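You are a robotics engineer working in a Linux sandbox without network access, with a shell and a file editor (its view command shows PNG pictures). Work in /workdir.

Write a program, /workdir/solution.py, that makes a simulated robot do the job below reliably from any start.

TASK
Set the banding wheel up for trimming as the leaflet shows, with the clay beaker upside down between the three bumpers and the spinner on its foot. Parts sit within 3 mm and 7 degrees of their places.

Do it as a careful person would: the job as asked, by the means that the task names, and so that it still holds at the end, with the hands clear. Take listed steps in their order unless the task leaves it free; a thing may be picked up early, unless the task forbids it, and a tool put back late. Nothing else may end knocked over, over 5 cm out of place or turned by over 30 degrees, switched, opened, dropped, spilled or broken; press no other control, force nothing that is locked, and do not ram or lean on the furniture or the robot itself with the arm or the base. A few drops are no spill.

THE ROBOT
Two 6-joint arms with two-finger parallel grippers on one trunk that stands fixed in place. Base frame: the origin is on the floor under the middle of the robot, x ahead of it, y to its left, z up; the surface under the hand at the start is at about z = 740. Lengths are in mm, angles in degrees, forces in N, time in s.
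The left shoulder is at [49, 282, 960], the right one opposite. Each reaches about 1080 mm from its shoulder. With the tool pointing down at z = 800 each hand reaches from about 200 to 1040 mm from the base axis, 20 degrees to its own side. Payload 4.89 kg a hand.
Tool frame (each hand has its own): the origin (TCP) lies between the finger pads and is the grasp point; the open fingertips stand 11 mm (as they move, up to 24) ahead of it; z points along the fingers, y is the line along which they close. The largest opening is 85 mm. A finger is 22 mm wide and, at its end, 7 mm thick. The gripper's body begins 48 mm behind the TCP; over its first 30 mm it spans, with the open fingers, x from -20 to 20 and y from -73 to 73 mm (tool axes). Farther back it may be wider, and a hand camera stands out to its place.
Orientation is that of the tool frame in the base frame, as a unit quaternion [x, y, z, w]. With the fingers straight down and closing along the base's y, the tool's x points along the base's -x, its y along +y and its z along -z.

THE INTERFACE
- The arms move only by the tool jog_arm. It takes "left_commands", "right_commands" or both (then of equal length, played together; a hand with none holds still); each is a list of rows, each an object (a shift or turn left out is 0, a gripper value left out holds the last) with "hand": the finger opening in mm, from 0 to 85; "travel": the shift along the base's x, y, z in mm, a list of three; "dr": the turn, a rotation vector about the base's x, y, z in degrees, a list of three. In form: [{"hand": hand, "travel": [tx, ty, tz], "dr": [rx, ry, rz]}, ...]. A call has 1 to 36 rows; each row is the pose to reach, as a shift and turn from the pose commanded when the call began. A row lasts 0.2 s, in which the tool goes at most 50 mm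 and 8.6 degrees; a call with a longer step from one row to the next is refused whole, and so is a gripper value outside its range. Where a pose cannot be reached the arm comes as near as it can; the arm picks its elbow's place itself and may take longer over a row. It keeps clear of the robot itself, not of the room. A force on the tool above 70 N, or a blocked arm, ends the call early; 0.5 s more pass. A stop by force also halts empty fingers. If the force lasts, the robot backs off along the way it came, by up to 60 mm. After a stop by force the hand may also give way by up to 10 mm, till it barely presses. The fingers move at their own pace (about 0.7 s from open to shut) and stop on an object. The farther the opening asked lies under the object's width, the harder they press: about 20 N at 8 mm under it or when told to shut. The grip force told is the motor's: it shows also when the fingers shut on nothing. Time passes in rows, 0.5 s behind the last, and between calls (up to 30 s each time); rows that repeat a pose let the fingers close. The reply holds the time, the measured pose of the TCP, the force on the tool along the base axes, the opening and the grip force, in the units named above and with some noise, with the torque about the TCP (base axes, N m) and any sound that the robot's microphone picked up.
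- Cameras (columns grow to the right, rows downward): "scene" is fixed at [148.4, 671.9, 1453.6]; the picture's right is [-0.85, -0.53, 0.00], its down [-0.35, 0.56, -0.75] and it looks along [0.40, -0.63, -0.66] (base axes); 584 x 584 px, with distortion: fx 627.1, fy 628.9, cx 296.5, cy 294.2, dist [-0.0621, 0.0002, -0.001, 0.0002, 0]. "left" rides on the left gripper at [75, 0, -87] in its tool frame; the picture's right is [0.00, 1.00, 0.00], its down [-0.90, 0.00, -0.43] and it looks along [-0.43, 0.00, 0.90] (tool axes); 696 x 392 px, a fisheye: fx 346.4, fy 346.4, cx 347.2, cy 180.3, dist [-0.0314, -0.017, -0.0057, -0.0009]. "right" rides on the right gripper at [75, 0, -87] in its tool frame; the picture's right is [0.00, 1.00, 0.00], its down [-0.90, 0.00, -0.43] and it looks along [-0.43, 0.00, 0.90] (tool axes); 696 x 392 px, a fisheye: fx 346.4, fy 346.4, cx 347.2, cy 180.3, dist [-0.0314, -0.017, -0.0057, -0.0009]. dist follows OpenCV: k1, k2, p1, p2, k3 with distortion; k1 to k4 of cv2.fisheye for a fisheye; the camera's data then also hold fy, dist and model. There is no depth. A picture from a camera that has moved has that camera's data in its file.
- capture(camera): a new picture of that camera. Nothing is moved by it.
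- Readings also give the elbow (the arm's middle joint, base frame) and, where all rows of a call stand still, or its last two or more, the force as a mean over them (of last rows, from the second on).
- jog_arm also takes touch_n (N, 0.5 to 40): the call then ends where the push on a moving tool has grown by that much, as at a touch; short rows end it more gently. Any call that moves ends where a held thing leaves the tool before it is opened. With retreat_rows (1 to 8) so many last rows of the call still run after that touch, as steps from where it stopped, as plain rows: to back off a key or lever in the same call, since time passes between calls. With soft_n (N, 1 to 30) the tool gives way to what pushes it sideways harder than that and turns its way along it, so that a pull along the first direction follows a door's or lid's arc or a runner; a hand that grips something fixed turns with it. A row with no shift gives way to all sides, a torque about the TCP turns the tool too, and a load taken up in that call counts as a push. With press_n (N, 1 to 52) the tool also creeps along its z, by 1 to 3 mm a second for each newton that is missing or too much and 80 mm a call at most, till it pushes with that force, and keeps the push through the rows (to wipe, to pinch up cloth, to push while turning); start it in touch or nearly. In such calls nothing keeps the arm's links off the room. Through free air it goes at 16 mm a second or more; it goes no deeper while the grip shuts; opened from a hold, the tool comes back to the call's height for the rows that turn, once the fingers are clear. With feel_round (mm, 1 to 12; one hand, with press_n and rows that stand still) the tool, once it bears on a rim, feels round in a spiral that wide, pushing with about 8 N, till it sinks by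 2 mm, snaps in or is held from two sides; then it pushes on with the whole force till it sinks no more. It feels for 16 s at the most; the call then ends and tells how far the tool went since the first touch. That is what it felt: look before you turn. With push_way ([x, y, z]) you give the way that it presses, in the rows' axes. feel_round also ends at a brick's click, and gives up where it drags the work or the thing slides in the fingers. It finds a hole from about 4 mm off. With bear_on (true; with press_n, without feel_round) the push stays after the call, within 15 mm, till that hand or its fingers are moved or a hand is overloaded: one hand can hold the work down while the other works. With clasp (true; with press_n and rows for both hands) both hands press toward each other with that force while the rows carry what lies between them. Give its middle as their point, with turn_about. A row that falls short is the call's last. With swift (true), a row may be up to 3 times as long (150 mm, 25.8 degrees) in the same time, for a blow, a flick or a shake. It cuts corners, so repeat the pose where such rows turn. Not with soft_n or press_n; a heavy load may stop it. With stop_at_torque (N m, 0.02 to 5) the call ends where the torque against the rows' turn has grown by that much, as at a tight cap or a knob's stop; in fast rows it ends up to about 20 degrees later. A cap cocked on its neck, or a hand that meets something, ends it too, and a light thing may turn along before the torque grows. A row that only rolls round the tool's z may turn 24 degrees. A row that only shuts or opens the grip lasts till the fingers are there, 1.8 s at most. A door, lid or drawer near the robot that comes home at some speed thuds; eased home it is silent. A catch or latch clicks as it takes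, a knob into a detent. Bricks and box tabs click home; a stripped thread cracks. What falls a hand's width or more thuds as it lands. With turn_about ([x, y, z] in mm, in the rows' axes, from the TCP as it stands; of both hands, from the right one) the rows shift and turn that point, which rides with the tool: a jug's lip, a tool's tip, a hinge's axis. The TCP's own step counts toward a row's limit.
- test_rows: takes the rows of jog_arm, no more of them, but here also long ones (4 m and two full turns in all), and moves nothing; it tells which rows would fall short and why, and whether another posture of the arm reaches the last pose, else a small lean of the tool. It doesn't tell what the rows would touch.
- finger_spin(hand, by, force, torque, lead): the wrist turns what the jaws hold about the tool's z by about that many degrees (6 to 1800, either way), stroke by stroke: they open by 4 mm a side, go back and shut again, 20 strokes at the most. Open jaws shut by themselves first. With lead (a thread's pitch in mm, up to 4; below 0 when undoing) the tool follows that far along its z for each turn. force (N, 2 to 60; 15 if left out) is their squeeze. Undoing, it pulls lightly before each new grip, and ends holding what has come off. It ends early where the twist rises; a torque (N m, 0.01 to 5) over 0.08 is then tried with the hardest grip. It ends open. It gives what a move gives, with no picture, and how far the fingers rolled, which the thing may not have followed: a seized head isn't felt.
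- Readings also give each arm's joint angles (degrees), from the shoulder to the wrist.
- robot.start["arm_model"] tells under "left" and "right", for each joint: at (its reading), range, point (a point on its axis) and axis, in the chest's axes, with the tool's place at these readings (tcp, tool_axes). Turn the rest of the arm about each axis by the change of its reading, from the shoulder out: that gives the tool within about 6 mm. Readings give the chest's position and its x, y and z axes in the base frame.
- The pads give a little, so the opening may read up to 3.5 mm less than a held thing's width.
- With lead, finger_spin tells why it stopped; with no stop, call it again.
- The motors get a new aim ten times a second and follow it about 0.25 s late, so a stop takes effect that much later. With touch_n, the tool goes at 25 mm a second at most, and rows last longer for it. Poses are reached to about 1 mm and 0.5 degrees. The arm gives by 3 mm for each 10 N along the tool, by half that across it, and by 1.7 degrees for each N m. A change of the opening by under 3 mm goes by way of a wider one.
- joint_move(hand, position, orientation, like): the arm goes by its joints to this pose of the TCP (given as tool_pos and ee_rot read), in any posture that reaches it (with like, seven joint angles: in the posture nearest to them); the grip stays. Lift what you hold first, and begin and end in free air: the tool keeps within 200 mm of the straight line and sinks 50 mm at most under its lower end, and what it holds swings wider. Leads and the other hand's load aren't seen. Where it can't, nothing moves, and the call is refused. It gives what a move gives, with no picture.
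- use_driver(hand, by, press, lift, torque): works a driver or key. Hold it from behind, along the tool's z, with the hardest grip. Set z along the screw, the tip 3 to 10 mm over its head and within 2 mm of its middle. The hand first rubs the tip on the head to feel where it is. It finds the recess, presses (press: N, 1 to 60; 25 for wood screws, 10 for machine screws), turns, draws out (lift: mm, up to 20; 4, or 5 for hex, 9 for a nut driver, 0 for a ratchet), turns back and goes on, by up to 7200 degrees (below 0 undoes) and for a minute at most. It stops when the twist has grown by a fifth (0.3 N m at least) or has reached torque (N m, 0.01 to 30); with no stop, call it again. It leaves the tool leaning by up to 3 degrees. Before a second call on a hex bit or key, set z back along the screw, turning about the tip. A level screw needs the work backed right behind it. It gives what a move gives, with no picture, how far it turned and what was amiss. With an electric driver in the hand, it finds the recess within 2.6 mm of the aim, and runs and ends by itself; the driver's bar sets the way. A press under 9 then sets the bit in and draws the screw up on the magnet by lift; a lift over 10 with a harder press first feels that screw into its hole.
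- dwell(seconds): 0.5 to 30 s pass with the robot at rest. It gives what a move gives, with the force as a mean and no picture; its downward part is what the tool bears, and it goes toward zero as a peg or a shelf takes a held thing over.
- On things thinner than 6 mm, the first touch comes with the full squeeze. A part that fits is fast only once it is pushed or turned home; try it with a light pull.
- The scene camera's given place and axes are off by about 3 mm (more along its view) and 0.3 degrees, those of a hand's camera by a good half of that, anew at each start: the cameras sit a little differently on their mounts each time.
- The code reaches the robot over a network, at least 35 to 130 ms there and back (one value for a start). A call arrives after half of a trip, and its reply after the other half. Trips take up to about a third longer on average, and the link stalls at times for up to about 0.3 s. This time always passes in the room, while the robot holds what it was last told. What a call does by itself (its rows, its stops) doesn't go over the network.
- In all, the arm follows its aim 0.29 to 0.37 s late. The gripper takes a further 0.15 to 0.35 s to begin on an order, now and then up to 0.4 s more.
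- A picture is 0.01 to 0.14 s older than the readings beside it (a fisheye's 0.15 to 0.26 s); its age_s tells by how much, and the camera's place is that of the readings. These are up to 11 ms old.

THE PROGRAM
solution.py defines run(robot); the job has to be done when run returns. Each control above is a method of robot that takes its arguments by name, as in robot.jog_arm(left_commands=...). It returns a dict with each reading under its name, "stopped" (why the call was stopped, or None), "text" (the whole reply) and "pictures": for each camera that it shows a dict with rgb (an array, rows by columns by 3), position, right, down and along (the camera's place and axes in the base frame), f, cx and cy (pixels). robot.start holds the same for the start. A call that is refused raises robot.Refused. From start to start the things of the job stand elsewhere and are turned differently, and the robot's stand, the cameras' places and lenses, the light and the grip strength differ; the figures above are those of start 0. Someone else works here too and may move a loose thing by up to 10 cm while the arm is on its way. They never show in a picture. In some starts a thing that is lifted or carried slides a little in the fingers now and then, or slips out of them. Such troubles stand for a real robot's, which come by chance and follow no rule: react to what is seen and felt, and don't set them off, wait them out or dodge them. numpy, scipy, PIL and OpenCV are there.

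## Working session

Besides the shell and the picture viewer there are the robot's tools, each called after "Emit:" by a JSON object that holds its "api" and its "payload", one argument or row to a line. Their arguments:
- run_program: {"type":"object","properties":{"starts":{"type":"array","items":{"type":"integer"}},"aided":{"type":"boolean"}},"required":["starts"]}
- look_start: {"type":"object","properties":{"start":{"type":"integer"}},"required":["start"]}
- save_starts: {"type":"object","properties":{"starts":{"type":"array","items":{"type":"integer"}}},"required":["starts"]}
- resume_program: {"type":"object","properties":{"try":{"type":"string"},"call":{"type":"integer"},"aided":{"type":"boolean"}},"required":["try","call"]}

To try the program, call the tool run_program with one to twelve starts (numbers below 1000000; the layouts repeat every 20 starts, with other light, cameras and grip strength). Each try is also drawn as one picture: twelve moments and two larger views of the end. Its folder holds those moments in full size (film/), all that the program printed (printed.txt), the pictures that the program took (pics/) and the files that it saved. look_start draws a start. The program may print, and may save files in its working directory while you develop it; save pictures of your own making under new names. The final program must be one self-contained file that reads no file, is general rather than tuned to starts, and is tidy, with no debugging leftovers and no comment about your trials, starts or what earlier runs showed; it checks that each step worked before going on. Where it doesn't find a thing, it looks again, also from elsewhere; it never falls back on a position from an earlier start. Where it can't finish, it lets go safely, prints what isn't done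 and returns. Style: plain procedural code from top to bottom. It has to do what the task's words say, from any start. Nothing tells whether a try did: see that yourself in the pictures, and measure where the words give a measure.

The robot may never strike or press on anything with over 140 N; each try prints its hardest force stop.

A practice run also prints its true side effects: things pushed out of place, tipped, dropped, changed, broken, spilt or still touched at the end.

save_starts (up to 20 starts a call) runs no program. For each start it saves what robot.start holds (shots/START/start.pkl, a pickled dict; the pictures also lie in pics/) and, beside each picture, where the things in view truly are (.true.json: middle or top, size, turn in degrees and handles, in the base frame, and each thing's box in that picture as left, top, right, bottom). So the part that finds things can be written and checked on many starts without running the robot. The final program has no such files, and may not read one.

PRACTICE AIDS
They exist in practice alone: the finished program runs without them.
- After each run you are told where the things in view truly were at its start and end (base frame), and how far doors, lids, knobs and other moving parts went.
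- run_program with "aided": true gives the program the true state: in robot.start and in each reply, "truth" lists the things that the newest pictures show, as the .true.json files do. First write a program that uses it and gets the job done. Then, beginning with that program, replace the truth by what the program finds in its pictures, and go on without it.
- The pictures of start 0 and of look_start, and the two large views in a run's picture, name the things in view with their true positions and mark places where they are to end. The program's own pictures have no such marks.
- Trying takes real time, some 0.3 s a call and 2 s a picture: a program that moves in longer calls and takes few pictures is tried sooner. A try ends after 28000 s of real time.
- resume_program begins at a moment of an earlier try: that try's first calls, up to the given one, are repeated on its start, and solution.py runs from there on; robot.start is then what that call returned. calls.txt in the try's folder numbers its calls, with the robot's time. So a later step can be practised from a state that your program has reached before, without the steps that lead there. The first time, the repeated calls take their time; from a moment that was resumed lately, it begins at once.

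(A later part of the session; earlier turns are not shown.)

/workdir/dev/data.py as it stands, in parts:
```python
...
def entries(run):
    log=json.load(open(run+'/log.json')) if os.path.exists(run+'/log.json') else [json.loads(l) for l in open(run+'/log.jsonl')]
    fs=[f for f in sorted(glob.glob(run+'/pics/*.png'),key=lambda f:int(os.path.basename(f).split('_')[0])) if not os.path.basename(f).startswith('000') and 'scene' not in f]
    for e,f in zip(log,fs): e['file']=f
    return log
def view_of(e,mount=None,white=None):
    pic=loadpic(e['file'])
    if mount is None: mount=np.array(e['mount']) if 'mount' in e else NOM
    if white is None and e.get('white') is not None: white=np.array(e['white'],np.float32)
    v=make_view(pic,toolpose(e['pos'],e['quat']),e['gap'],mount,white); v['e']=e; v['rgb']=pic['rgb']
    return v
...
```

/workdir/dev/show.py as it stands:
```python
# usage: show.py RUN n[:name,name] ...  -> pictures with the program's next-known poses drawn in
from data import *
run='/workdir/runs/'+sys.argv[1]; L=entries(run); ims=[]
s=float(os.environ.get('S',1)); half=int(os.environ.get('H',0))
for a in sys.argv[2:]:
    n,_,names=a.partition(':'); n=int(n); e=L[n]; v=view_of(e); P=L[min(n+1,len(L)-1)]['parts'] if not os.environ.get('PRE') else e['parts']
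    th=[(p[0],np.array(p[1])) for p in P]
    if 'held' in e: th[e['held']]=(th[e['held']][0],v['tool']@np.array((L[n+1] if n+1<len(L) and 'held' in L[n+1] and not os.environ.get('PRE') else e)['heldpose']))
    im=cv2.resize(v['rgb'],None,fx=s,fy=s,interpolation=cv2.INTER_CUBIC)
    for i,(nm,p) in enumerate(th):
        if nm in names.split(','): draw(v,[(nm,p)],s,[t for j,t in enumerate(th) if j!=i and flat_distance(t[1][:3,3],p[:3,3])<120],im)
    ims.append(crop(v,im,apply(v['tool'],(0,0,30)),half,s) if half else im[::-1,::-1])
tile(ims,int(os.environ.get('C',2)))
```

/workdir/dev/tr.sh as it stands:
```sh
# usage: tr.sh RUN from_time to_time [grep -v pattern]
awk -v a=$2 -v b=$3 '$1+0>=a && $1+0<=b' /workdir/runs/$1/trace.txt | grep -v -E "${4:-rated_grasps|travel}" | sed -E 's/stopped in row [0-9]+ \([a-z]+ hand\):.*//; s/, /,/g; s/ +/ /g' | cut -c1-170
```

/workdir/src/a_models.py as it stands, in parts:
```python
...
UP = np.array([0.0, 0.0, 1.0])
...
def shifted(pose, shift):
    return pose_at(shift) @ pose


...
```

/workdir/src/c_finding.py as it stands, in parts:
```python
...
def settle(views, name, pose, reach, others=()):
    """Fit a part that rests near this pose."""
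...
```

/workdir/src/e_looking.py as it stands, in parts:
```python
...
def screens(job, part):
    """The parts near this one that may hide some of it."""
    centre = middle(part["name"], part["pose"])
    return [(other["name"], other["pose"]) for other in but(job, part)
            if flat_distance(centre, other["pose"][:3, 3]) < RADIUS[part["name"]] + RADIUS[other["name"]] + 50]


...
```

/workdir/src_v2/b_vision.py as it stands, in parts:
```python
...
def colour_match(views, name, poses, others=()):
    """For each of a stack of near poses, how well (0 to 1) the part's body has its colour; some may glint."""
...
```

Emit:
{"api": "run_program", "payload": {
  "starts": [1,5,6,7,8,10,11,12,13,14,17,19],
  "aided": true
}}

```text
start 1: the program ran to its end; ended at 614 s after 371 calls; force stops 0; side effects: none; picture: runs/020_start1/film.png
truly, at the start (base frame, mm): wheel stand middle [374.0, 17.0, 781.0], turned -104.0 degrees; splash pan middle [439.0, 240.0, 768.0], turned 177.0 degrees; thrust bearing middle [690.0, -349.0, 746.0], turned -167.0 degrees; banding wheel head middle [433.0, -173.0, 756.0], turned 9.0 degrees; wheel bat middle [565.0, -405.0, 763.0], turned -88.0 degrees; bat pin middle [690.0, -130.0, 758.0], turned -90.0 degrees; centring post middle [786.0, -244.0, 761.0], turned -111.0 degrees; rubber bumper middle [646.0, 80.0, 748.0], turned 15.0 degrees; bat pin middle [592.0, -101.0, 752.0], turned -38.0 degrees; centring post middle [530.0, 75.0, 761.0], turned -92.0 degrees; rubber bumper middle [640.0, 307.0, 748.0], turned -121.0 degrees; bat pin middle [690.0, -200.0, 758.0], turned -90.0 degrees; centring post middle [481.0, 24.0, 761.0], turned -131.0 degrees; rubber bumper middle [682.0, 418.0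, 748.0], turned -88.0 degrees; clay beaker middle [435.0, 431.0, 773.0], turned -62.0 degrees; trimming spinner middle [623.0, 369.0, 747.0], turned -140.0 degrees
truly, at the end (base frame, mm): splash pan middle [374.0, 17.0, 788.0], turned 146.0 degrees; banding wheel head middle [374.0, 17.0, 818.0], turned 16.0 degrees; wheel bat middle [375.0, 17.0, 839.0], turned 16.0 degrees; bat pin middle [436.0, 1.0, 837.0], turned -75.0 degrees; centring post middle [387.0, -25.0, 856.0], turned -79.0 degrees; rubber bumper middle [333.0, 28.0, 866.0], turned 31.0 degrees; bat pin middle [358.0, 77.0, 837.0], turned -5.0 degrees; centring post middle [405.0, 48.0, 856.0], turned -17.0 degrees; rubber bumper middle [405.0, 49.0, 866.0], turned -150.0 degrees; bat pin middle [331.0, -29.0, 837.0], turned -60.0 degrees; centring post middle [333.0, 27.0, 856.0], turned -129.0 degrees; rubber bumper middle [387.0, -24.0, 866.0], turned -148.0 degrees; clay beaker middle [375.0, 17.0, 877.0], turned -91.0 degrees; trimming spinner middle [375.0, 18.0, 913.0], turned 161.0 degrees; bat rest middle [564.0, -405.0, 749.0], turned -88.0 degrees
The wheel is set up.

start 5: the program ran to its end; ended at 700 s after 378 calls; force stops 0; side effects: none; picture: runs/020_start5/film.png
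truly, at the start (base frame, mm): wheel stand middle [750.0, 0.0, 781.0], turned 87.0 degrees; splash pan middle [389.0, 160.0, 768.0], turned -164.0 degrees; thrust bearing middle [674.0, -193.0, 746.0], turned 175.0 degrees; banding wheel head middle [468.0, -236.0, 756.0], turned 101.0 degrees; wheel bat middle [529.0, -467.0, 763.0], turned -85.0 degrees; bat pin middle [745.0, -157.0, 758.0], turned -90.0 degrees; centring post middle [537.0, -64.0, 761.0], turned 60.0 degrees; rubber bumper middle [701.0, 126.0, 748.0], turned -117.0 degrees; bat pin middle [746.0, -192.0, 758.0], turned -90.0 degrees; centring post middle [796.0, -363.0, 747.0], turned 173.0 degrees; rubber bumper middle [688.0, 291.0, 748.0], turned 113.0 degrees; bat pin middle [746.0, -227.0, 758.0], turned -90.0 degrees; centring post middle [634.0, 73.0, 761.0], turned 155.0 degrees; rubber bumper middle [741.0, 328.0, 748.0], turned -89.0 degrees; clay beaker middle [537.0, 366.0, 773.0], turned -80.0 degrees; trimming spinner middle [620.0, 342.0, 747.0], turned -58.0 degrees
truly, at the end (base frame, mm): wheel stand middle [750.0, 0.0, 781.0], turned 87.0 degrees; splash pan middle [750.0, 1.0, 788.0], turned -164.0 degrees; banding wheel head middle [750.0, 0.0, 818.0], turned 105.0 degrees; wheel bat middle [750.0, -1.0, 839.0], turned -15.0 degrees; bat pin middle [795.0, -45.0, 837.0], turned -150.0 degrees; centring post middle [739.0, -43.0, 856.0], turned 44.0 degrees; rubber bumper middle [739.0, -43.0, 866.0], turned -87.0 degrees; bat pin middle [690.0, -17.0, 837.0], turned -150.0 degrees; centring post middle [720.0, 29.0, 856.0], turned 150.0 degrees; rubber bumper middle [719.0, 29.0, 866.0], turned 98.0 degrees; bat pin middle [767.0, 60.0, 837.0], turned -60.0 degrees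; rubber bumper middle [792.0, 11.0, 866.0], turned -104.0 degrees; clay beaker middle [750.0, -1.0, 877.0], turned -140.0 degrees; trimming spinner middle [749.0, 0.0, 913.0], turned -72.0 degrees; bat rest middle [530.0, -466.0, 749.0], turned -85.0 degrees
Setback: the pan is not where it was
The wheel is set up.

start 6: the program ran to its end; ended at 808 s after 488 calls; force stops 0; side effects: none; picture: runs/020_start6/film.png
truly, at the start (base frame, mm): wheel stand middle [509.0, -137.0, 781.0], turned -174.0 degrees; splash pan middle [513.0, 75.0, 768.0], turned -91.0 degrees; thrust bearing middle [672.0, -149.0, 746.0], turned -65.0 degrees; banding wheel head middle [428.0, -326.0, 756.0], turned -28.0 degrees; wheel bat middle [495.0, -542.0, 763.0], turned -92.0 degrees; bat pin middle [605.0, -170.0, 752.0], turned -153.0 degrees; centring post middle [692.0, -87.0, 761.0], turned -42.0 degrees; rubber bumper middle [656.0, 43.0, 748.0], turned -163.0 degrees; bat pin middle [709.0, -329.0, 758.0], turned -94.0 degrees; centring post middle [752.0, -221.0, 761.0], turned 16.0 degrees; rubber bumper middle [720.0, 166.0, 748.0], turned -123.0 degrees; bat pin middle [707.0, -364.0, 758.0], turned -94.0 degrees; centring post middle [842.0, -379.0, 761.0], turned -94.0 degrees; rubber bumper middle [668.0, 306.0, 748.0], turned -123.0 degrees; clay beaker middle [460.0, 301.0, 773.0], turned 26.0 degrees; trimming spinner middle [585.0, 257.0, 747.0], turned -101.0 degrees
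truly, at the end (base frame, mm): splash pan middle [509.0, -137.0, 788.0], turned -91.0 degrees; banding wheel head middle [509.0, -137.0, 818.0], turned -14.0 degrees; wheel bat middle [509.0, -138.0, 839.0], turned -14.0 degrees; bat pin middle [524.0, -76.0, 837.0], turned -106.0 degrees; centring post middle [551.0, -126.0, 856.0], turned -86.0 degrees; rubber bumper middle [551.0, -127.0, 866.0], turned -176.0 degrees; bat pin middle [449.0, -155.0, 837.0], turned -2.0 degrees; centring post middle [499.0, -180.0, 856.0], turned 31.0 degrees; rubber bumper middle [499.0, -180.0, 866.0], turned -176.0 degrees; bat pin middle [554.0, -181.0, 837.0], turned -78.0 degrees; centring post middle [478.0, -108.0, 856.0], turned -78.0 degrees; rubber bumper middle [478.0, -107.0, 866.0], turned -168.0 degrees; clay beaker middle [510.0, -137.0, 877.0], turned -15.0 degrees; trimming spinner middle [510.0, -137.0, 913.0], turned -144.0 degrees; bat rest middle [495.0, -542.0, 749.0], turned -92.0 degrees; parts board middle [726.0, -370.0, 747.0], turned -94.0 degrees
Setback: the pan slipped out of the fingers
Setback: the pan is not where it was
Setback: the bumper is not where it was
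The wheel is set up.

start 7: the program ran to its end; ended at 761 s after 397 calls; force stops 0; side effects: none; picture: runs/020_start7/film.png
truly, at the start (base frame, mm): wheel stand middle [594.0, -52.0, 781.0], turned -4.0 degrees; splash pan middle [605.0, 171.0, 768.0], turned 99.0 degrees; thrust bearing middle [805.0, -157.0, 756.0], turned 145.0 degrees; banding wheel head middle [583.0, -253.0, 756.0], turned 0.0 degrees; wheel bat middle [571.0, -478.0, 763.0], turned -88.0 degrees; bat pin middle [740.0, -180.0, 758.0], turned -90.0 degrees; centring post middle [792.0, -78.0, 761.0], turned -24.0 degrees; rubber bumper middle [762.0, 135.0, 748.0], turned 3.0 degrees; bat pin middle [709.0, -43.0, 752.0], turned -14.0 degrees; centring post middle [784.0, 31.0, 761.0], turned 95.0 degrees; rubber bumper middle [819.0, 347.0, 748.0], turned -63.0 degrees; bat pin middle [740.0, -250.0, 758.0], turned -90.0 degrees; centring post middle [847.0, -297.0, 761.0], turned 58.0 degrees; rubber bumper middle [730.0, 384.0, 748.0], turned -117.0 degrees; clay beaker middle [542.0, 348.0, 773.0], turned -79.0 degrees; trimming spinner middle [657.0, 337.0, 747.0], turned -179.0 degrees
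truly, at the end (base frame, mm): wheel stand middle [594.0, -52.0, 781.0], turned -4.0 degrees; splash pan middle [605.0, 171.0, 768.0], turned 99.0 degrees; banding wheel head middle [583.0, -253.0, 756.0], turned 0.0 degrees; wheel bat middle [571.0, -478.0, 763.0], turned -88.0 degrees; bat pin middle [737.0, -181.0, 758.0], turned -89.0 degrees; centring post middle [792.0, -78.0, 761.0], turned -24.0 degrees; rubber bumper middle [762.0, 135.0, 748.0], turned 3.0 degrees; bat pin middle [780.0, 219.0, 753.0], turned 16.0 degrees; centring post middle [784.0, 31.0, 761.0], turned 95.0 degrees; rubber bumper middle [819.0, 347.0, 748.0], turned -63.0 degrees; bat pin middle [738.0, -251.0, 758.0], turned -89.0 degrees; centring post middle [847.0, -297.0, 761.0], turned 58.0 degrees; rubber bumper middle [730.0, 384.0, 748.0], turned -117.0 degrees; clay beaker middle [542.0, 348.0, 773.0], turned -79.0 degrees; trimming spinner middle [657.0, 337.0, 747.0], turned -179.0 degrees; bat rest middle [571.0, -478.0, 749.0], turned -88.0 degrees
Setback: there is no free spot for the bearing
Setback: there is no free spot for the bearing
Setback: there is no free spot for the bearing
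Setback: there is no free spot for the bearing
Setback: there is no free spot for the bearing
Setback: there is no free spot for the bearing
Setback: there is no free spot for the bearing
Setback: there is no free spot for the bearing
Setback: there is no free spot for the bearing
Setback: there is no free spot for the bearing
Setback: there is no free spot for the bearing
Not done: pan, bearing, head, pin, pin, pin, bat, post, post, post, bumper, bumper, bumper, beaker, spinner

start 8: the program ran to its end; ended at 576 s after 331 calls; force stops 0; side effects: none; picture: runs/020_start8/film.png
truly, at the start (base frame, mm): wheel stand middle [406.0, -13.0, 781.0], turned 4.0 degrees; splash pan middle [549.0, 203.0, 768.0], turned -92.0 degrees; thrust bearing middle [749.0, -405.0, 746.0], turned -122.0 degrees; banding wheel head middle [452.0, -211.0, 756.0], turned -180.0 degrees; wheel bat middle [484.0, -414.0, 763.0], turned -89.0 degrees; bat pin middle [582.0, -113.0, 758.0], turned -81.0 degrees; centring post middle [693.0, 101.0, 761.0], turned 28.0 degrees; rubber bumper middle [742.0, -112.0, 748.0], turned 31.0 degrees; bat pin middle [642.0, -26.0, 752.0], turned -3.0 degrees; centring post middle [654.0, 34.0, 761.0], turned 132.0 degrees; rubber bumper middle [746.0, 315.0, 748.0], turned -25.0 degrees; bat pin middle [593.0, -182.0, 758.0], turned -81.0 degrees; centring post middle [520.0, -100.0, 761.0], turned -23.0 degrees; rubber bumper middle [617.0, 423.0, 748.0], turned -80.0 degrees; clay beaker middle [513.0, 401.0, 773.0], turned -111.0 degrees; trimming spinner middle [586.0, 350.0, 747.0], turned -64.0 degrees
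truly, at the end (base frame, mm): splash pan middle [406.0, -13.0, 788.0], turned -122.0 degrees; banding wheel head middle [406.0, -14.0, 818.0], turned 179.0 degrees; wheel bat middle [406.0, -13.0, 839.0], turned -61.0 degrees; bat pin middle [405.0, -77.0, 837.0], turned -66.0 degrees; centring post middle [368.0, -34.0, 856.0], turned 27.0 degrees; rubber bumper middle [444.0, -35.0, 866.0], turned 45.0 degrees; bat pin middle [352.0, 19.0, 837.0], turned 9.0 degrees; centring post middle [406.0, 30.0, 856.0], turned 146.0 degrees; rubber bumper middle [406.0, 31.0, 866.0], turned -56.0 degrees; bat pin middle [461.0, 17.0, 837.0], turned -66.0 degrees; centring post middle [443.0, -35.0, 856.0], turned -144.0 degrees; rubber bumper middle [368.0, -35.0, 866.0], turned -141.0 degrees; clay beaker middle [405.0, -12.0, 877.0], turned -156.0 degrees; trimming spinner middle [405.0, -12.0, 913.0], turned -94.0 degrees; bat rest middle [483.0, -414.0, 749.0], turned -89.0 degrees
The wheel is set up.

start 10: the program ran to its end; ended at 595 s after 349 calls; force stops 0; side effects: none; picture: runs/020_start10/film.png
truly, at the start (base frame, mm): wheel stand middle [502.0, -49.0, 781.0], turned 169.0 degrees; splash pan middle [571.0, 148.0, 768.0], turned -88.0 degrees; thrust bearing middle [728.0, -93.0, 746.0], turned 141.0 degrees; banding wheel head middle [370.0, -272.0, 756.0], turned 98.0 degrees; wheel bat middle [599.0, -534.0, 763.0], turned -97.0 degrees; bat pin middle [669.0, -213.0, 758.0], turned -84.0 degrees; centring post middle [736.0, 98.0, 761.0], turned 172.0 degrees; rubber bumper middle [647.0, -40.0, 748.0], turned -43.0 degrees; bat pin middle [702.0, -46.0, 752.0], turned 123.0 degrees; centring post middle [827.0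, -277.0, 761.0], turned -176.0 degrees; rubber bumper middle [713.0, 170.0, 748.0], turned -69.0 degrees; bat pin middle [676.0, -282.0, 758.0], turned -84.0 degrees; centring post middle [609.0, -261.0, 761.0], turned 60.0 degrees; rubber bumper middle [661.0, 319.0, 748.0], turned -51.0 degrees; clay beaker middle [522.0, 315.0, 773.0], turned -84.0 degrees; trimming spinner middle [596.0, 320.0, 747.0], turned -93.0 degrees
truly, at the end (base frame, mm): splash pan middle [502.0, -49.0, 788.0], turned -104.0 degrees; banding wheel head middle [503.0, -49.0, 818.0], turned 119.0 degrees; wheel bat middle [503.0, -49.0, 839.0], turned -1.0 degrees; bat pin middle [557.0, -82.0, 837.0], turned -52.0 degrees; centring post middle [503.0, -93.0, 856.0], turned 171.0 degrees; rubber bumper middle [466.0, -27.0, 866.0], turned -178.0 degrees; bat pin middle [504.0, 14.0, 837.0], turned 137.0 degrees; centring post middle [541.0, -28.0, 856.0], turned -146.0 degrees; rubber bumper middle [541.0, -28.0, 866.0], turned -85.0 degrees; bat pin middle [448.0, -80.0, 837.0], turned -52.0 degrees; centring post middle [466.0, -27.0, 856.0], turned 90.0 degrees; rubber bumper middle [503.0, -93.0, 866.0], turned -81.0 degrees; clay beaker middle [505.0, -49.0, 877.0], turned -114.0 degrees; trimming spinner middle [505.0, -48.0, 913.0], turned -124.0 degrees; bat rest middle [598.0, -534.0, 749.0], turned -97.0 degrees
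The wheel is set up.

start 11: the program ran to its end; ended at 873 s after 492 calls; force stops 0; side effects: none; picture: runs/020_start11/film.png
truly, at the start (base frame, mm): wheel stand middle [620.0, -41.0, 781.0], turned -95.0 degrees; splash pan middle [469.0, 179.0, 768.0], turned -16.0 degrees; thrust bearing middle [761.0, -400.0, 746.0], turned 102.0 degrees; banding wheel head middle [594.0, -224.0, 756.0], turned 90.0 degrees; wheel bat middle [543.0, -469.0, 763.0], turned -95.0 degrees; bat pin middle [749.0, -189.0, 758.0], turned -86.0 degrees; centring post middle [685.0, -374.0, 761.0], turned 3.0 degrees; rubber bumper middle [716.0, 66.0, 748.0], turned -19.0 degrees; bat pin middle [764.0, -44.0, 752.0], turned -150.0 degrees; centring post middle [755.0, 120.0, 761.0], turned 31.0 degrees; rubber bumper middle [824.0, 338.0, 748.0], turned -60.0 degrees; bat pin middle [753.0, -259.0, 758.0], turned -86.0 degrees; centring post middle [715.0, 20.0, 761.0], turned -20.0 degrees; rubber bumper middle [746.0, 348.0, 748.0], turned 121.0 degrees; clay beaker middle [544.0, 367.0, 773.0], turned -90.0 degrees; trimming spinner middle [691.0, 332.0, 747.0], turned -87.0 degrees
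truly, at the end (base frame, mm): splash pan middle [619.0, -41.0, 788.0], turned -31.0 degrees; banding wheel head middle [620.0, -41.0, 818.0], turned 118.0 degrees; wheel bat middle [619.0, -41.0, 839.0], turned -1.0 degrees; bat pin middle [621.0, 22.0, 837.0], turned -74.0 degrees; centring post middle [582.0, -18.0, 856.0], turned 47.0 degrees; rubber bumper middle [618.0, -83.0, 866.0], turned 71.0 degrees; bat pin middle [674.0, -74.0, 837.0], turned -106.0 degrees; rubber bumper middle [658.0, -20.0, 866.0], turned -92.0 degrees; bat pin middle [565.0, -71.0, 837.0], turned -58.0 degrees; centring post middle [618.0, -84.0, 856.0], turned 41.0 degrees; rubber bumper middle [582.0, -18.0, 866.0], turned 90.0 degrees; clay beaker middle [619.0, -40.0, 877.0], turned -103.0 degrees; trimming spinner middle [619.0, -40.0, 913.0], turned -112.0 degrees; bat rest middle [541.0, -469.0, 749.0], turned -96.0 degrees
Setback: the bearing is not where it was
Setback: the beaker does not go into its seat
The wheel is set up.

start 12: the program ran to its end; ended at 613 s after 358 calls; force stops 0; side effects: none; picture: runs/020_start12/film.png
truly, at the start (base frame, mm): wheel stand middle [507.0, -130.0, 781.0], turned 22.0 degrees; splash pan middle [512.0, 99.0, 768.0], turned -96.0 degrees; thrust bearing middle [826.0, -478.0, 746.0], turned -143.0 degrees; banding wheel head middle [577.0, -354.0, 756.0], turned -104.0 degrees; wheel bat middle [669.0, -565.0, 763.0], turned -113.0 degrees; bat pin middle [714.0, -175.0, 752.0], turned -152.0 degrees; centring post middle [799.0, -270.0, 761.0], turned 93.0 degrees; rubber bumper middle [759.0, -99.0, 748.0], turned -33.0 degrees; bat pin middle [706.0, -286.0, 758.0], turned -88.0 degrees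; centring post middle [747.0, -30.0, 761.0], turned -1.0 degrees; rubber bumper middle [791.0, 244.0, 748.0], turned -74.0 degrees; bat pin middle [707.0, -321.0, 758.0], turned -88.0 degrees; centring post middle [644.0, -99.0, 761.0], turned 156.0 degrees; rubber bumper middle [665.0, 230.0, 748.0], turned -86.0 degrees; clay beaker middle [562.0, 294.0, 773.0], turned -76.0 degrees; trimming spinner middle [734.0, 157.0, 747.0], turned -123.0 degrees
truly, at the end (base frame, mm): splash pan middle [506.0, -130.0, 788.0], turned -121.0 degrees; banding wheel head middle [507.0, -130.0, 818.0], turned -74.0 degrees; wheel bat middle [506.0, -129.0, 839.0], turned -74.0 degrees; bat pin middle [461.0, -86.0, 837.0], turned -134.0 degrees; centring post middle [517.0, -87.0, 856.0], turned 109.0 degrees; rubber bumper middle [538.0, -160.0, 866.0], turned -31.0 degrees; bat pin middle [491.0, -191.0, 837.0], turned -149.0 degrees; centring post middle [464.0, -141.0, 856.0], turned 0.0 degrees; rubber bumper middle [516.0, -87.0, 866.0], turned -119.0 degrees; bat pin middle [567.0, -113.0, 837.0], turned -72.0 degrees; centring post middle [537.0, -160.0, 856.0], turned 156.0 degrees; rubber bumper middle [464.0, -141.0, 866.0], turned -130.0 degrees; clay beaker middle [506.0, -129.0, 877.0], turned -121.0 degrees; trimming spinner middle [506.0, -130.0, 913.0], turned -152.0 degrees; bat rest middle [670.0, -564.0, 749.0], turned -113.0 degrees
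The wheel is set up.

start 13: the program ran to its end; ended at 741 s after 435 calls; force stops 0; side effects: none; picture: runs/020_start13/film.png
truly, at the start (base frame, mm): wheel stand middle [649.0, -40.0, 781.0], turned -89.0 degrees; splash pan middle [630.0, 145.0, 768.0], turned -90.0 degrees; thrust bearing middle [836.0, -354.0, 746.0], turned -5.0 degrees; banding wheel head middle [610.0, -315.0, 756.0], turned -87.0 degrees; wheel bat middle [535.0, -528.0, 763.0], turned -78.0 degrees; bat pin middle [655.0, -147.0, 752.0], turned 49.0 degrees; centring post middle [545.0, -123.0, 761.0], turned 52.0 degrees; rubber bumper middle [772.0, 29.0, 748.0], turned -89.0 degrees; bat pin middle [740.0, -265.0, 758.0], turned -90.0 degrees; centring post middle [601.0, -186.0, 761.0], turned 152.0 degrees; rubber bumper middle [763.0, 176.0, 748.0], turned -100.0 degrees; bat pin middle [740.0, -300.0, 758.0], turned -90.0 degrees; centring post middle [436.0, -313.0, 761.0], turned -29.0 degrees; rubber bumper middle [795.0, 253.0, 748.0], turned -101.0 degrees; clay beaker middle [546.0, 329.0, 773.0], turned -90.0 degrees; trimming spinner middle [634.0, 291.0, 747.0], turned -32.0 degrees
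truly, at the end (base frame, mm): wheel stand middle [649.0, -40.0, 781.0], turned -89.0 degrees; splash pan middle [648.0, -40.0, 788.0], turned -105.0 degrees; banding wheel head middle [649.0, -40.0, 818.0], turned -76.0 degrees; wheel bat middle [648.0, -40.0, 839.0], turned -76.0 degrees; bat pin middle [631.0, -101.0, 837.0], turned 50.0 degrees; centring post middle [660.0, 2.0, 856.0], turned 36.0 degrees; rubber bumper middle [660.0, 2.0, 866.0], turned -90.0 degrees; bat pin middle [605.0, 5.0, 837.0], turned -135.0 degrees; centring post middle [678.0, -71.0, 856.0], turned 121.0 degrees; rubber bumper middle [606.0, -51.0, 866.0], turned -115.0 degrees; centring post middle [606.0, -50.0, 856.0], turned 0.0 degrees; rubber bumper middle [678.0, -70.0, 866.0], turned -132.0 degrees; clay beaker middle [648.0, -39.0, 877.0], turned -136.0 degrees; trimming spinner middle [648.0, -39.0, 913.0], turned -63.0 degrees; bat rest middle [535.0, -528.0, 749.0], turned -78.0 degrees
Setback: the bearing slipped out of the fingers
The wheel is set up.

start 14: the program ran to its end; ended at 735 s after 448 calls; force stops 0; side effects: none; picture: runs/020_start14/film.png
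truly, at the start (base frame, mm): wheel stand middle [496.0, -18.0, 781.0], turned -158.0 degrees; splash pan middle [563.0, 197.0, 768.0], turned -88.0 degrees; thrust bearing middle [758.0, -8.0, 746.0], turned -132.0 degrees; banding wheel head middle [492.0, -249.0, 756.0], turned 75.0 degrees; wheel bat middle [608.0, -475.0, 763.0], turned -109.0 degrees; bat pin middle [664.0, -71.0, 746.0], turned -175.0 degrees; centring post middle [616.0, -306.0, 761.0], turned -106.0 degrees; rubber bumper middle [727.0, 188.0, 748.0], turned 9.0 degrees; bat pin middle [683.0, -164.0, 758.0], turned -87.0 degrees; centring post middle [616.0, 66.0, 761.0], turned 132.0 degrees; rubber bumper middle [702.0, 255.0, 748.0], turned -96.0 degrees; bat pin middle [685.0, -199.0, 758.0], turned -87.0 degrees; centring post middle [686.0, -59.0, 761.0], turned 107.0 degrees; rubber bumper middle [561.0, 429.0, 748.0], turned -84.0 degrees; clay beaker middle [530.0, 357.0, 773.0], turned -109.0 degrees; trimming spinner middle [622.0, 337.0, 747.0], turned -89.0 degrees
truly, at the end (base frame, mm): splash pan middle [495.0, -17.0, 788.0], turned -104.0 degrees; banding wheel head middle [495.0, -18.0, 818.0], turned 119.0 degrees; wheel bat middle [494.0, -18.0, 839.0], turned -1.0 degrees; bat pin middle [440.0, -49.0, 837.0], turned 121.0 degrees; centring post middle [532.0, 3.0, 856.0], turned -76.0 degrees; rubber bumper middle [457.0, 4.0, 866.0], turned -8.0 degrees; bat pin middle [496.0, 45.0, 837.0], turned -134.0 degrees; centring post middle [494.0, -61.0, 856.0], turned -78.0 degrees; rubber bumper middle [533.0, 3.0, 866.0], turned -127.0 degrees; bat pin middle [549.0, -51.0, 837.0], turned -73.0 degrees; centring post middle [457.0, 4.0, 856.0], turned 75.0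 degrees; rubber bumper middle [494.0, -62.0, 866.0], turned -162.0 degrees; clay beaker middle [494.0, -19.0, 877.0], turned -155.0 degrees; trimming spinner middle [493.0, -20.0, 913.0], turned -120.0 degrees; bat rest middle [608.0, -474.0, 749.0], turned -109.0 degrees
The wheel is set up.

start 17: the program ran to its end; ended at 301 s after 173 calls; force stops 0; side effects: none; picture: runs/020_start17/film.png
truly, at the start (base frame, mm): wheel stand middle [511.0, 32.0, 781.0], turned -133.0 degrees; splash pan middle [552.0, 257.0, 768.0], turned 0.0 degrees; thrust bearing middle [735.0, -35.0, 746.0], turned 12.0 degrees; banding wheel head middle [425.0, -171.0, 756.0], turned -3.0 degrees; wheel bat middle [626.0, -395.0, 763.0], turned -103.0 degrees; bat pin middle [715.0, -101.0, 758.0], turned -95.0 degrees; centring post middle [758.0, -350.0, 761.0], turned 81.0 degrees; rubber bumper middle [765.0, 217.0, 748.0], turned 124.0 degrees; bat pin middle [712.0, -136.0, 758.0], turned -95.0 degrees; centring post middle [638.0, -10.0, 761.0], turned 135.0 degrees; rubber bumper middle [785.0, 332.0, 748.0], turned -72.0 degrees; bat pin middle [709.0, -171.0, 758.0], turned -95.0 degrees; centring post middle [673.0, -37.0, 761.0], turned -22.0 degrees; rubber bumper middle [698.0, 401.0, 748.0], turned 105.0 degrees; clay beaker middle [511.0, 421.0, 773.0], turned -159.0 degrees; trimming spinner middle [593.0, 414.0, 747.0], turned -88.0 degrees
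truly, at the end (base frame, mm): wheel stand middle [511.0, 32.0, 781.0], turned -133.0 degrees; splash pan middle [511.0, 32.0, 788.0], turned -30.0 degrees; thrust bearing middle [511.0, 32.0, 796.0], turned -63.0 degrees; banding wheel head middle [511.0, 32.0, 818.0], turned 0.0 degrees; wheel bat middle [626.0, -395.0, 763.0], turned -103.0 degrees; bat pin middle [565.0, 1.0, 837.0], turned -125.0 degrees; centring post middle [758.0, -350.0, 761.0], turned 81.0 degrees; rubber bumper middle [765.0, 217.0, 748.0], turned 124.0 degrees; bat pin middle [456.0, 0.0, 837.0], turned -140.0 degrees; centring post middle [638.0, -10.0, 761.0], turned 135.0 degrees; rubber bumper middle [785.0, 332.0, 748.0], turned -72.0 degrees; bat pin middle [511.0, 95.0, 837.0], turned -63.0 degrees; centring post middle [673.0, -37.0, 761.0], turned -22.0 degrees; rubber bumper middle [698.0, 401.0, 748.0], turned 105.0 degrees; clay beaker middle [511.0, 421.0, 773.0], turned -159.0 degrees; trimming spinner middle [593.0, 414.0, 747.0], turned -88.0 degrees
^^^^^^^^^^^^^^^^^^^^^^^^^^^^^^^^^^^^^^^^^^^^^^^^^^^^^^
  File "solution.py", line 690, in find_parts
    pose, score = locate(views, name, place, levels, others)
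                  ~~~~~~^^^^^^^^^^^^^^^^^^^^^^^^^^^^^^^^^^^^
  File "solution.py", line 655, in locate
    for pose in resting_poses(name, level, tilt)]
                ~~~~~~~~~~~~~^^^^^^^^^^^^^^^^^^^
  File "solution.py", line 610, in resting_poses
    return poses + [shifted(poses[0], -PEG * UP)] * in_hole
                   ~~~~~~~~~~~~~~~~~~~~~~~~~~~~~~~^~~~~~~~~
TypeError: can't multiply sequence by non-int of type 'numpy.bool'

start 19: the program ran to its end; ended at 712 s after 408 calls; force stops 0; side effects: none; picture: runs/020_start19/film.png
truly, at the start (base frame, mm): wheel stand middle [789.0, 33.0, 781.0], turned -85.0 degrees; splash pan middle [531.0, 229.0, 768.0], turned -70.0 degrees; thrust bearing middle [788.0, -412.0, 746.0], turned -23.0 degrees; banding wheel head middle [582.0, -151.0, 756.0], turned -42.0 degrees; wheel bat middle [675.0, -390.0, 763.0], turned -90.0 degrees; bat pin middle [801.0, -136.0, 758.0], turned -93.0 degrees; centring post middle [675.0, 58.0, 761.0], turned 163.0 degrees; rubber bumper middle [726.0, 290.0, 748.0], turned 154.0 degrees; bat pin middle [799.0, -171.0, 758.0], turned -93.0 degrees; centring post middle [852.0, -67.0, 761.0], turned -104.0 degrees; rubber bumper middle [797.0, 244.0, 748.0], turned -50.0 degrees; bat pin middle [797.0, -206.0, 758.0], turned -93.0 degrees; centring post middle [557.0, -358.0, 761.0], turned 20.0 degrees; rubber bumper middle [810.0, 307.0, 748.0], turned -126.0 degrees; clay beaker middle [535.0, 419.0, 773.0], turned -91.0 degrees; trimming spinner middle [706.0, 415.0, 747.0], turned -94.0 degrees
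truly, at the end (base frame, mm): wheel stand middle [789.0, 33.0, 781.0], turned -85.0 degrees; splash pan middle [788.0, 33.0, 788.0], turned -88.0 degrees; banding wheel head middle [789.0, 32.0, 818.0], turned 0.0 degrees; wheel bat middle [788.0, 32.0, 839.0], turned -120.0 degrees; bat pin middle [734.0, 1.0, 837.0], turned -139.0 degrees; rubber bumper middle [788.0, -12.0, 866.0], turned 139.0 degrees; bat pin middle [843.0, 1.0, 837.0], turned -50.0 degrees; centring post middle [788.0, -12.0, 856.0], turned 31.0 degrees; rubber bumper middle [750.0, 54.0, 866.0], turned -65.0 degrees; bat pin middle [788.0, 95.0, 837.0], turned 178.0 degrees; centring post middle [750.0, 53.0, 856.0], turned 66.0 degrees; rubber bumper middle [825.0, 54.0, 866.0], turned -141.0 degrees; clay beaker middle [787.0, 31.0, 877.0], turned -135.0 degrees; trimming spinner middle [787.0, 32.0, 913.0], turned -124.0 degrees; bat rest middle [675.0, -390.0, 749.0], turned -90.0 degrees
The wheel is set up.
```

```bash
cd /workdir; bash dev/tr.sh 020_start17 275 302 | head -20; echo; t=$(grep -E "======== beaker" runs/020_start11/trace.txt | head -1 | awk '{print $1}'); bash dev/tr.sh 020_start11 $t 900 "rated|travel|touch=8|touch=6" | head -60
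```

```text
 278.9 confirm: #47 True pin@[510.7,94.5,837.5] t0 s0.87 ERR[-0.3,-0.5,0.5] T0
 278.9 review 
 288.2 confirm: #49 True pan@[510.6,31.3,788.3] t0 s0.67 ERR[-0.4,-0.7,0.3] T0
 288.2 confirm: #49 True head@[510.9,31.5,818.0] t0 s0.86 ERR[-0.1,-0.5,0.0] T0 dyaw0.0
 288.2 confirm: #49 False pin@[456.7,-0.1,837.5] t0 s0.91 ERR[0.7,-0.1,0.5] T0
 288.2 confirm: #49 True pin@[565.6,0.0,837.5] t0 s0.71 ERR[0.6,-1.0,0.5] T0
 288.2 confirm: #49 True pin@[510.7,94.8,837.5] t0 s0.75 ERR[-0.3,-0.2,0.5] T0
 288.2 search pin@[456.7,-0.1,837.5] t0 s0.00 ERR[0.7,-0.1,0.5] T0
 300.7 !! spot TypeError("can't multiply sequence by non-int of type 'numpy.bool'")
 300.7 Traceback (most recent call last):

 675.6 confirm: #105 True bumper@[657.8,-20.4,866.0] t0 s0.71 ERR[-0.2,-0.4,0.0] T0
 675.6 fit_part ======== beaker cpu 70
 675.6 pick beaker@[544.2,366.9,773.0] t0 s0.82 ERR[0.2,-0.1,0.0] T0
 684.5 confirm: #106 True beaker@[544.5,367.2,773.0] t0 s0.80 ERR[0.5,0.2,0.0] T0
 686.0 confirm: #107 True beaker@[544.3,367.4,773.0] t0 s0.83 ERR[0.3,0.4,0.0] T0
 689.0 confirm: #108 True beaker@[544.4,367.4,773.0] t0 s0.75 ERR[0.4,0.4,0.0] T0
 689.0 align: [-0.6,0.07,-0.39] aim [544.39,367.4,781.92]
 693.4 track: #109 beaker@[544.1,366.9,796.3] t0 s0.74 ERR[0.1,-0.1,0.3] T0 in hand [0.38,-0.42,62.39] axis [0.1,0.4] gap 55.6
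 693.4 pick: beaker@[544.1,366.9,796.3] t0 s0.74 ERR[0.1,-0.1,0.3] T0
 693.4 insert 
 699.8 track: #110 beaker@[619.2,-40.8,926.8] t0 s0.50 ERR[-0.8,0.2,4.8] T0 in hand [1.02,-0.6,62.43] axis [-0.4,0.6] gap 54.7
 699.8 confirm: #110 True bat@[619.3,-40.9,839.0] t0 s0.60 ERR[0.3,0.1,0.0] T0 dyaw-0.9
 704.8 align: [0.38,0.03,-0.07] aim [619.35,-40.85,881.0]
 708.7 move: touch=4 -> True at [619.7,-41.0,911.4] foot [618.9,-40.56,848.97] F[-0.5,-0.2,0.3] gap 54.7 
 711.1 track: #111 beaker@[618.8,-40.3,926.6] t1 s0.49 ERR[-0.2,-0.3,4.6] T0 in hand [1.06,-0.62,62.45] axis [-0.7,0.7] gap 54.7
 711.1 confirm: #111 True bat@[619.5,-40.8,839.0] t0 s0.57 ERR[0.5,0.2,0.0] T0 dyaw-1.2
 713.3 align: [0.29,0.03,0.06] aim [619.46,-40.78,881.0]
 716.9 move: touch=4 -> True at [620.6,-40.3,911.6] foot [620.17,-39.72,849.14] F[-0.7,0.2,0.1] gap 54.7 
 719.3 track: #112 beaker@[620.6,-41.6,928.0] t0 s0.52 ERR[-0.4,0.4,5.0] T0 in hand [1.11,-0.68,62.51] axis [-0.7,0.7] gap 54.7
 719.3 confirm: #112 True bat@[619.2,-40.7,839.0] t0 s0.59 ERR[0.2,0.3,0.0] T0 dyaw-0.8
 725.6 align: [-0.88,-0.27,0.72] aim [620.36,-41.39,881.0]
 729.4 move: touch=4 -> True at [621.2,-41.2,911.4] foot [620.97,-41.1,848.88] F[0.5,0.1,0.2] gap 54.7 
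 731.7 track: #113 beaker@[621.1,-40.7,926.2] t0 s0.52 ERR[-0.9,0.3,5.2] T0 in hand [1.39,-0.67,62.55] axis [-1.0,0.7] gap 54.7
 731.7 confirm: #113 True bat@[619.4,-41.0,839.0] t0 s0.57 ERR[0.4,-0.0,0.0] T0 dyaw-0.5
 738.2 align: [0.8,1.17,0.47] aim [619.47,-39.74,881.0]
 741.8 move: touch=4 -> True at [618.4,-40.5,911.4] foot [618.37,-40.11,848.83] F[-0.6,-0.6,-0.7] gap 54.7 
 744.2 track: #114 beaker@[617.0,-40.0,926.5] t0 s0.55 ERR[0.0,0.0,4.5] T0 in hand [1.6,-0.67,62.59] axis [-1.2,0.8] gap 54.7
 744.2 confirm: #114 True bat@[619.4,-40.8,839.0] t0 s0.61 ERR[0.4,0.2,0.0] T0 dyaw-0.4
 747.8 align: [0.27,-0.02,0.41] aim [618.25,-41.43,881.0]
 751.4 move: touch=4 -> True at [618.3,-41.4,911.5] foot [618.08,-40.91,848.89] F[0.4,0.2,0.8] gap 54.7 
 753.8 !! insert RuntimeError('the beaker does not go into its seat')
 753.8 recover 
 755.2 set_down 
 764.8 track: #115 beaker@[461.8,78.8,796.6] t0 s0.48 ERR[-1.2,-0.2,5.6] T0 in hand [1.79,-0.82,62.6] axis [-1.3,0.7] gap 54.7
 768.2 move: touch=2.5 -> True at [459.4,80.3,807.7] foot [459.35,79.97,745.07] F[-0.4,0.5,0.0] gap 54.7 
 768.2 let_go 
 772.8 confirm: #116 True beaker@[459.0,79.6,773.0] t0 s0.82 ERR[0.0,-0.4,0.0] T0
 772.8 review 
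 782.3 confirm: #118 True pan@[618.5,-40.9,788.3] t0 s0.86 ERR[-0.5,0.1,0.3] T0
 782.3 confirm: #118 True bat@[619.1,-40.8,839.0] t0 s0.65 ERR[0.1,0.2,0.0] T0 dyaw-0.5
 782.3 confirm: #118 True bumper@[617.2,-83.5,866.0] t0 s0.65 ERR[-0.8,-0.5,0.0] T0
 782.3 confirm: #118 True bumper@[581.9,-18.2,866.0] t0 s0.56 ERR[-0.1,-0.2,0.0] T0
 782.3 confirm: #118 True bumper@[657.5,-20.2,866.0] t0 s0.62 ERR[-0.5,-0.2,0.0] T0
 782.3 fit_part ======== beaker cpu 74
 782.3 pick beaker@[459.0,79.6,773.0] t0 s0.82 ERR[0.0,-0.4,0.0] T0
 791.5 confirm: #119 True beaker@[459.0,79.6,773.0] t0 s0.78 ERR[0.0,-0.4,0.0] T0
 794.5 confirm: #120 True beaker@[459.2,79.6,773.0] t0 s0.87 ERR[0.2,-0.4,0.0] T0
 796.0 align: [0.21,-0.63,0.51] aim [459.18,79.6,781.92]
 800.2 track: #121 beaker@[459.6,80.2,796.6] t0 s0.92 ERR[0.6,0.2,-0.4] T0 in hand [-0.6,0.04,61.44] axis [0.2,-0.1] gap 55.7
 800.2 pick: beaker@[459.6,80.2,796.6] t0 s0.92 ERR[0.6,0.2,-0.4] T0
 800.2 insert 
 805.5 track: #122 beaker@[619.4,-39.4,927.2] t0 s0.92 ERR[0.4,-0.4,0.2] T0 in hand [-0.69,0.06,61.47] axis [0.2,-0.1] gap 55.7
 805.5 confirm: #122 True bat@[619.4,-40.7,839.0] t0 s0.60 ERR[0.4,0.3,0.0] T0 dyaw-0.4
 811.8 align: [0.43,1.25,-1.03] aim [619.4,-40.74,881.0]
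 816.0 move: touch=4 -> True at [619.1,-40.2,905.3] foot [619.66,-40.75,843.83] F[0.8,0.6,0.0] gap 55.7 
 816.0 let_go 
 820.8 confirm: #123 True beaker@[618.8,-40.5,877.0] t0 s0.86 ERR[-0.2,-0.5,0.0] T0
 820.8 fit_part ======== spinner cpu 76
 820.8 pick spinner@[690.4,331.3,747.0] t0 s0.87 ERR[-0.6,-0.7,0.0] T0
 832.3 confirm: #124 True spinner@[691.2,332.0,747.0] t0 s0.92 ERR[0.2,0.0,0.0] T0
```

```bash
cd /workdir; bash dev/tr.sh 020_start7 60 230 "touch=6|align" | head -50
```

```text
 65.9 travel right [807.0,-152.0,874.0] roll 45 lean 0
 69.8 spot: #13 True bearing@[805.3,-157.0,755.5] t50 s0.76 ERR[0.3,-0.0,-0.5] T49
 69.8 inspect: True bearing@[805.3,-157.0,755.5] t50 s0.76 ERR[0.3,-0.0,-0.5] T49
 69.8 survey: 
 69.8 review 
 69.8 travel left [594.0,-54.0,943.0] roll -45 lean 0
 69.8 travel right [430.0,-520.0,1050.0] roll 35 lean 0
 80.7 travel left [596.0,-51.0,943.0] roll 45 lean 0
 84.5 confirm: #15 True stand@[593.8,-51.2,781.6] t0 s0.74 ERR[-0.2,0.8,0.6] T0
 84.5 rated_grasps: head tip=False [(4.8,'r',5),(5.0,'r',0)]
 84.5 rated_grasps: head tip=False [(4.8,'r',5),(5.0,'r',0)]
 84.5 rated_grasps: pin tip=False [(1.4,'l',44),(1.6,'l',46)]
 84.5 rated_grasps: pin tip=False [(32.8,'r',1),(32.9,'l',1)]
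 84.5 rated_grasps: pin tip=False [(1.4,'l',44),(1.6,'l',46)]
 84.5 relocate ======== pin cpu 39
 84.5 pick pin@[709.4,-42.7,752.5] t0 s0.80 ERR[0.4,0.3,0.5] T0
 84.5 rated_grasps: pin tip=False [(1.4,'l',44),(1.6,'l',46)]
 84.5 travel left [709.0,-43.0,807.0] roll -4 lean 0
 92.2 confirm: #16 True pin@[709.1,-42.8,752.5] t0 s0.73 ERR[0.1,0.2,0.5] T0
 94.8 confirm: #17 True pin@[709.4,-42.8,752.5] t0 s0.76 ERR[0.4,0.2,0.5] T0
 98.3 track: #18 pin@[708.4,-44.3,776.3] t0 s0.75 ERR[0.4,-0.3,0.3] T0 in hand [-0.34,-0.04,36.51] axis [0.4,0.2] gap 11.6
 98.3 pick: pin@[708.4,-44.3,776.3] t0 s0.75 ERR[0.4,-0.3,0.3] T0
 98.3 set_down 
 98.3 travel left [780.0,220.0,802.0] roll 5 lean 0
 106.0 track: #19 pin@[781.4,218.6,777.8] t0 s0.57 ERR[0.4,0.6,-0.2] T0 in hand [-0.47,0.03,36.51] axis [0.8,0.2] gap 11.6
 109.9 move: touch=2.5 -> True at [780.3,219.4,776.6] foot [780.19,219.43,740.08] F[0.1,0.1,-0.2] gap 11.6 
 109.9 let_go 
 114.6 confirm: #20 True pin@[779.3,219.5,752.5] t0 s0.89 ERR[-0.7,0.5,-0.5] T0
 114.6 review 
 114.6 travel left [594.0,-54.0,943.0] roll -45 lean 0
 119.6 travel left [596.0,-51.0,943.0] roll 45 lean 0
 124.9 confirm: #22 True stand@[593.5,-51.3,781.6] t0 s0.77 ERR[-0.5,0.7,0.6] T0
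 124.9 rated_grasps: head tip=False [(4.8,'r',5),(5.0,'r',0)]
 124.9 rated_grasps: head tip=False [(4.8,'r',5),(5.0,'r',0)]
 124.9 rated_grasps: bearing tip=False [(4.3,'r',3),(15.3,'r',1)]
 124.9 relocate ======== bearing cpu 40
 124.9 rated_grasps: bearing tip=True []
 124.9 pick bearing@[805.3,-157.0,755.5] t50 s0.76 ERR[0.3,-0.0,-0.5] T49
 124.9 rated_grasps: bearing tip=False [(4.3,'r',3),(15.3,'r',1)]
 124.9 travel right [805.0,-157.0,810.0] roll 12 lean 0
 124.9 travel left [430.0,520.0,1050.0] roll -35 lean 0
 137.7 confirm: #23 True bearing@[805.5,-156.9,755.5] t50 s0.68 ERR[0.5,0.1,-0.5] T49
 140.3 confirm: #24 True bearing@[805.2,-156.7,755.6] t50 s0.65 ERR[0.2,0.3,-0.4] T49
 143.7 track: #25 bearing@[806.1,-157.4,779.0] t50 s0.60 ERR[0.1,-0.4,-0.0] T49 in hand [4.22,0.12,27.06] axis [-44.0,-0.6] gap 31.3
 143.7 pick: bearing@[806.1,-157.4,779.0] t50 s0.60 ERR[0.1,-0.4,-0.0] T49
 143.7 set_down 
 143.7 travel right [805.0,-157.0,804.0] roll 13 lean 0
 150.5 track: #26 bearing@[806.4,-155.9,781.2] t50 s0.57 ERR[0.4,0.1,0.2] T49 in hand [4.3,0.14,27.06] axis [-44.0,-0.6] gap 31.3
 154.7 move: touch=2.5 -> True at [805.6,-157.4,778.8] foot [801.5,-158.78,751.75] F[-0.6,-0.2,0.6] gap 31.3 
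 154.7 let_go 
```

```bash
cd /workdir/dev; PRE=1 S=1.5 C=1 python3 show.py 020_start17 48:pin 49:pin; cat > t.py <<'E'
from data import *
L=entries('/workdir/runs/020_start17'); e=L[49]; job={'parts':[dict(name=p[0],pose=np.array(p[1]),score=p[2],done=p[3]) for p in e['parts']]}
V=[view_of(L[48]),view_of(L[49])]
for p in job['parts']:
    if p['name']=='pin':
        for vs in (V,V[:1],V[1:]):
            pose,s=settle(vs,'pin',p['pose'],3,screens(job,p)); print(pose[:3,3],round(s,2),colour_match(vs,'pin',pose[None],screens(job,p)),settle(vs,'pin',shifted(pose,9*UP),6,screens(job,p))[1])
E
python3 t.py
```

```text
[456.19  -0.02 825.  ] 0.29 [0.31] 0.17693016247304919
[455.93   0.   825.  ] 0.23 [0.26] 0.3743849126182512
[456.52  -0.11 825.  ] 0.36 [0.41] 0.5300813716839063
[565.62   0.03 825.  ] 0.74 [0.92] 0.30155445065747544
[564.79   0.14 825.  ] 0.72 [1.] 0.5319148898124695
[565.89   0.08 825.  ] 0.54 [0.61] 0.41662774213884585
[510.65  94.78 825.  ] 0.74 [0.96] 0.2821061038329806
[510.34  94.84 825.  ] 0.62 [0.69] 0.4976076566513724
[511.19  94.32 825.  ] 0.78 [1.] 0.559721052646637
```

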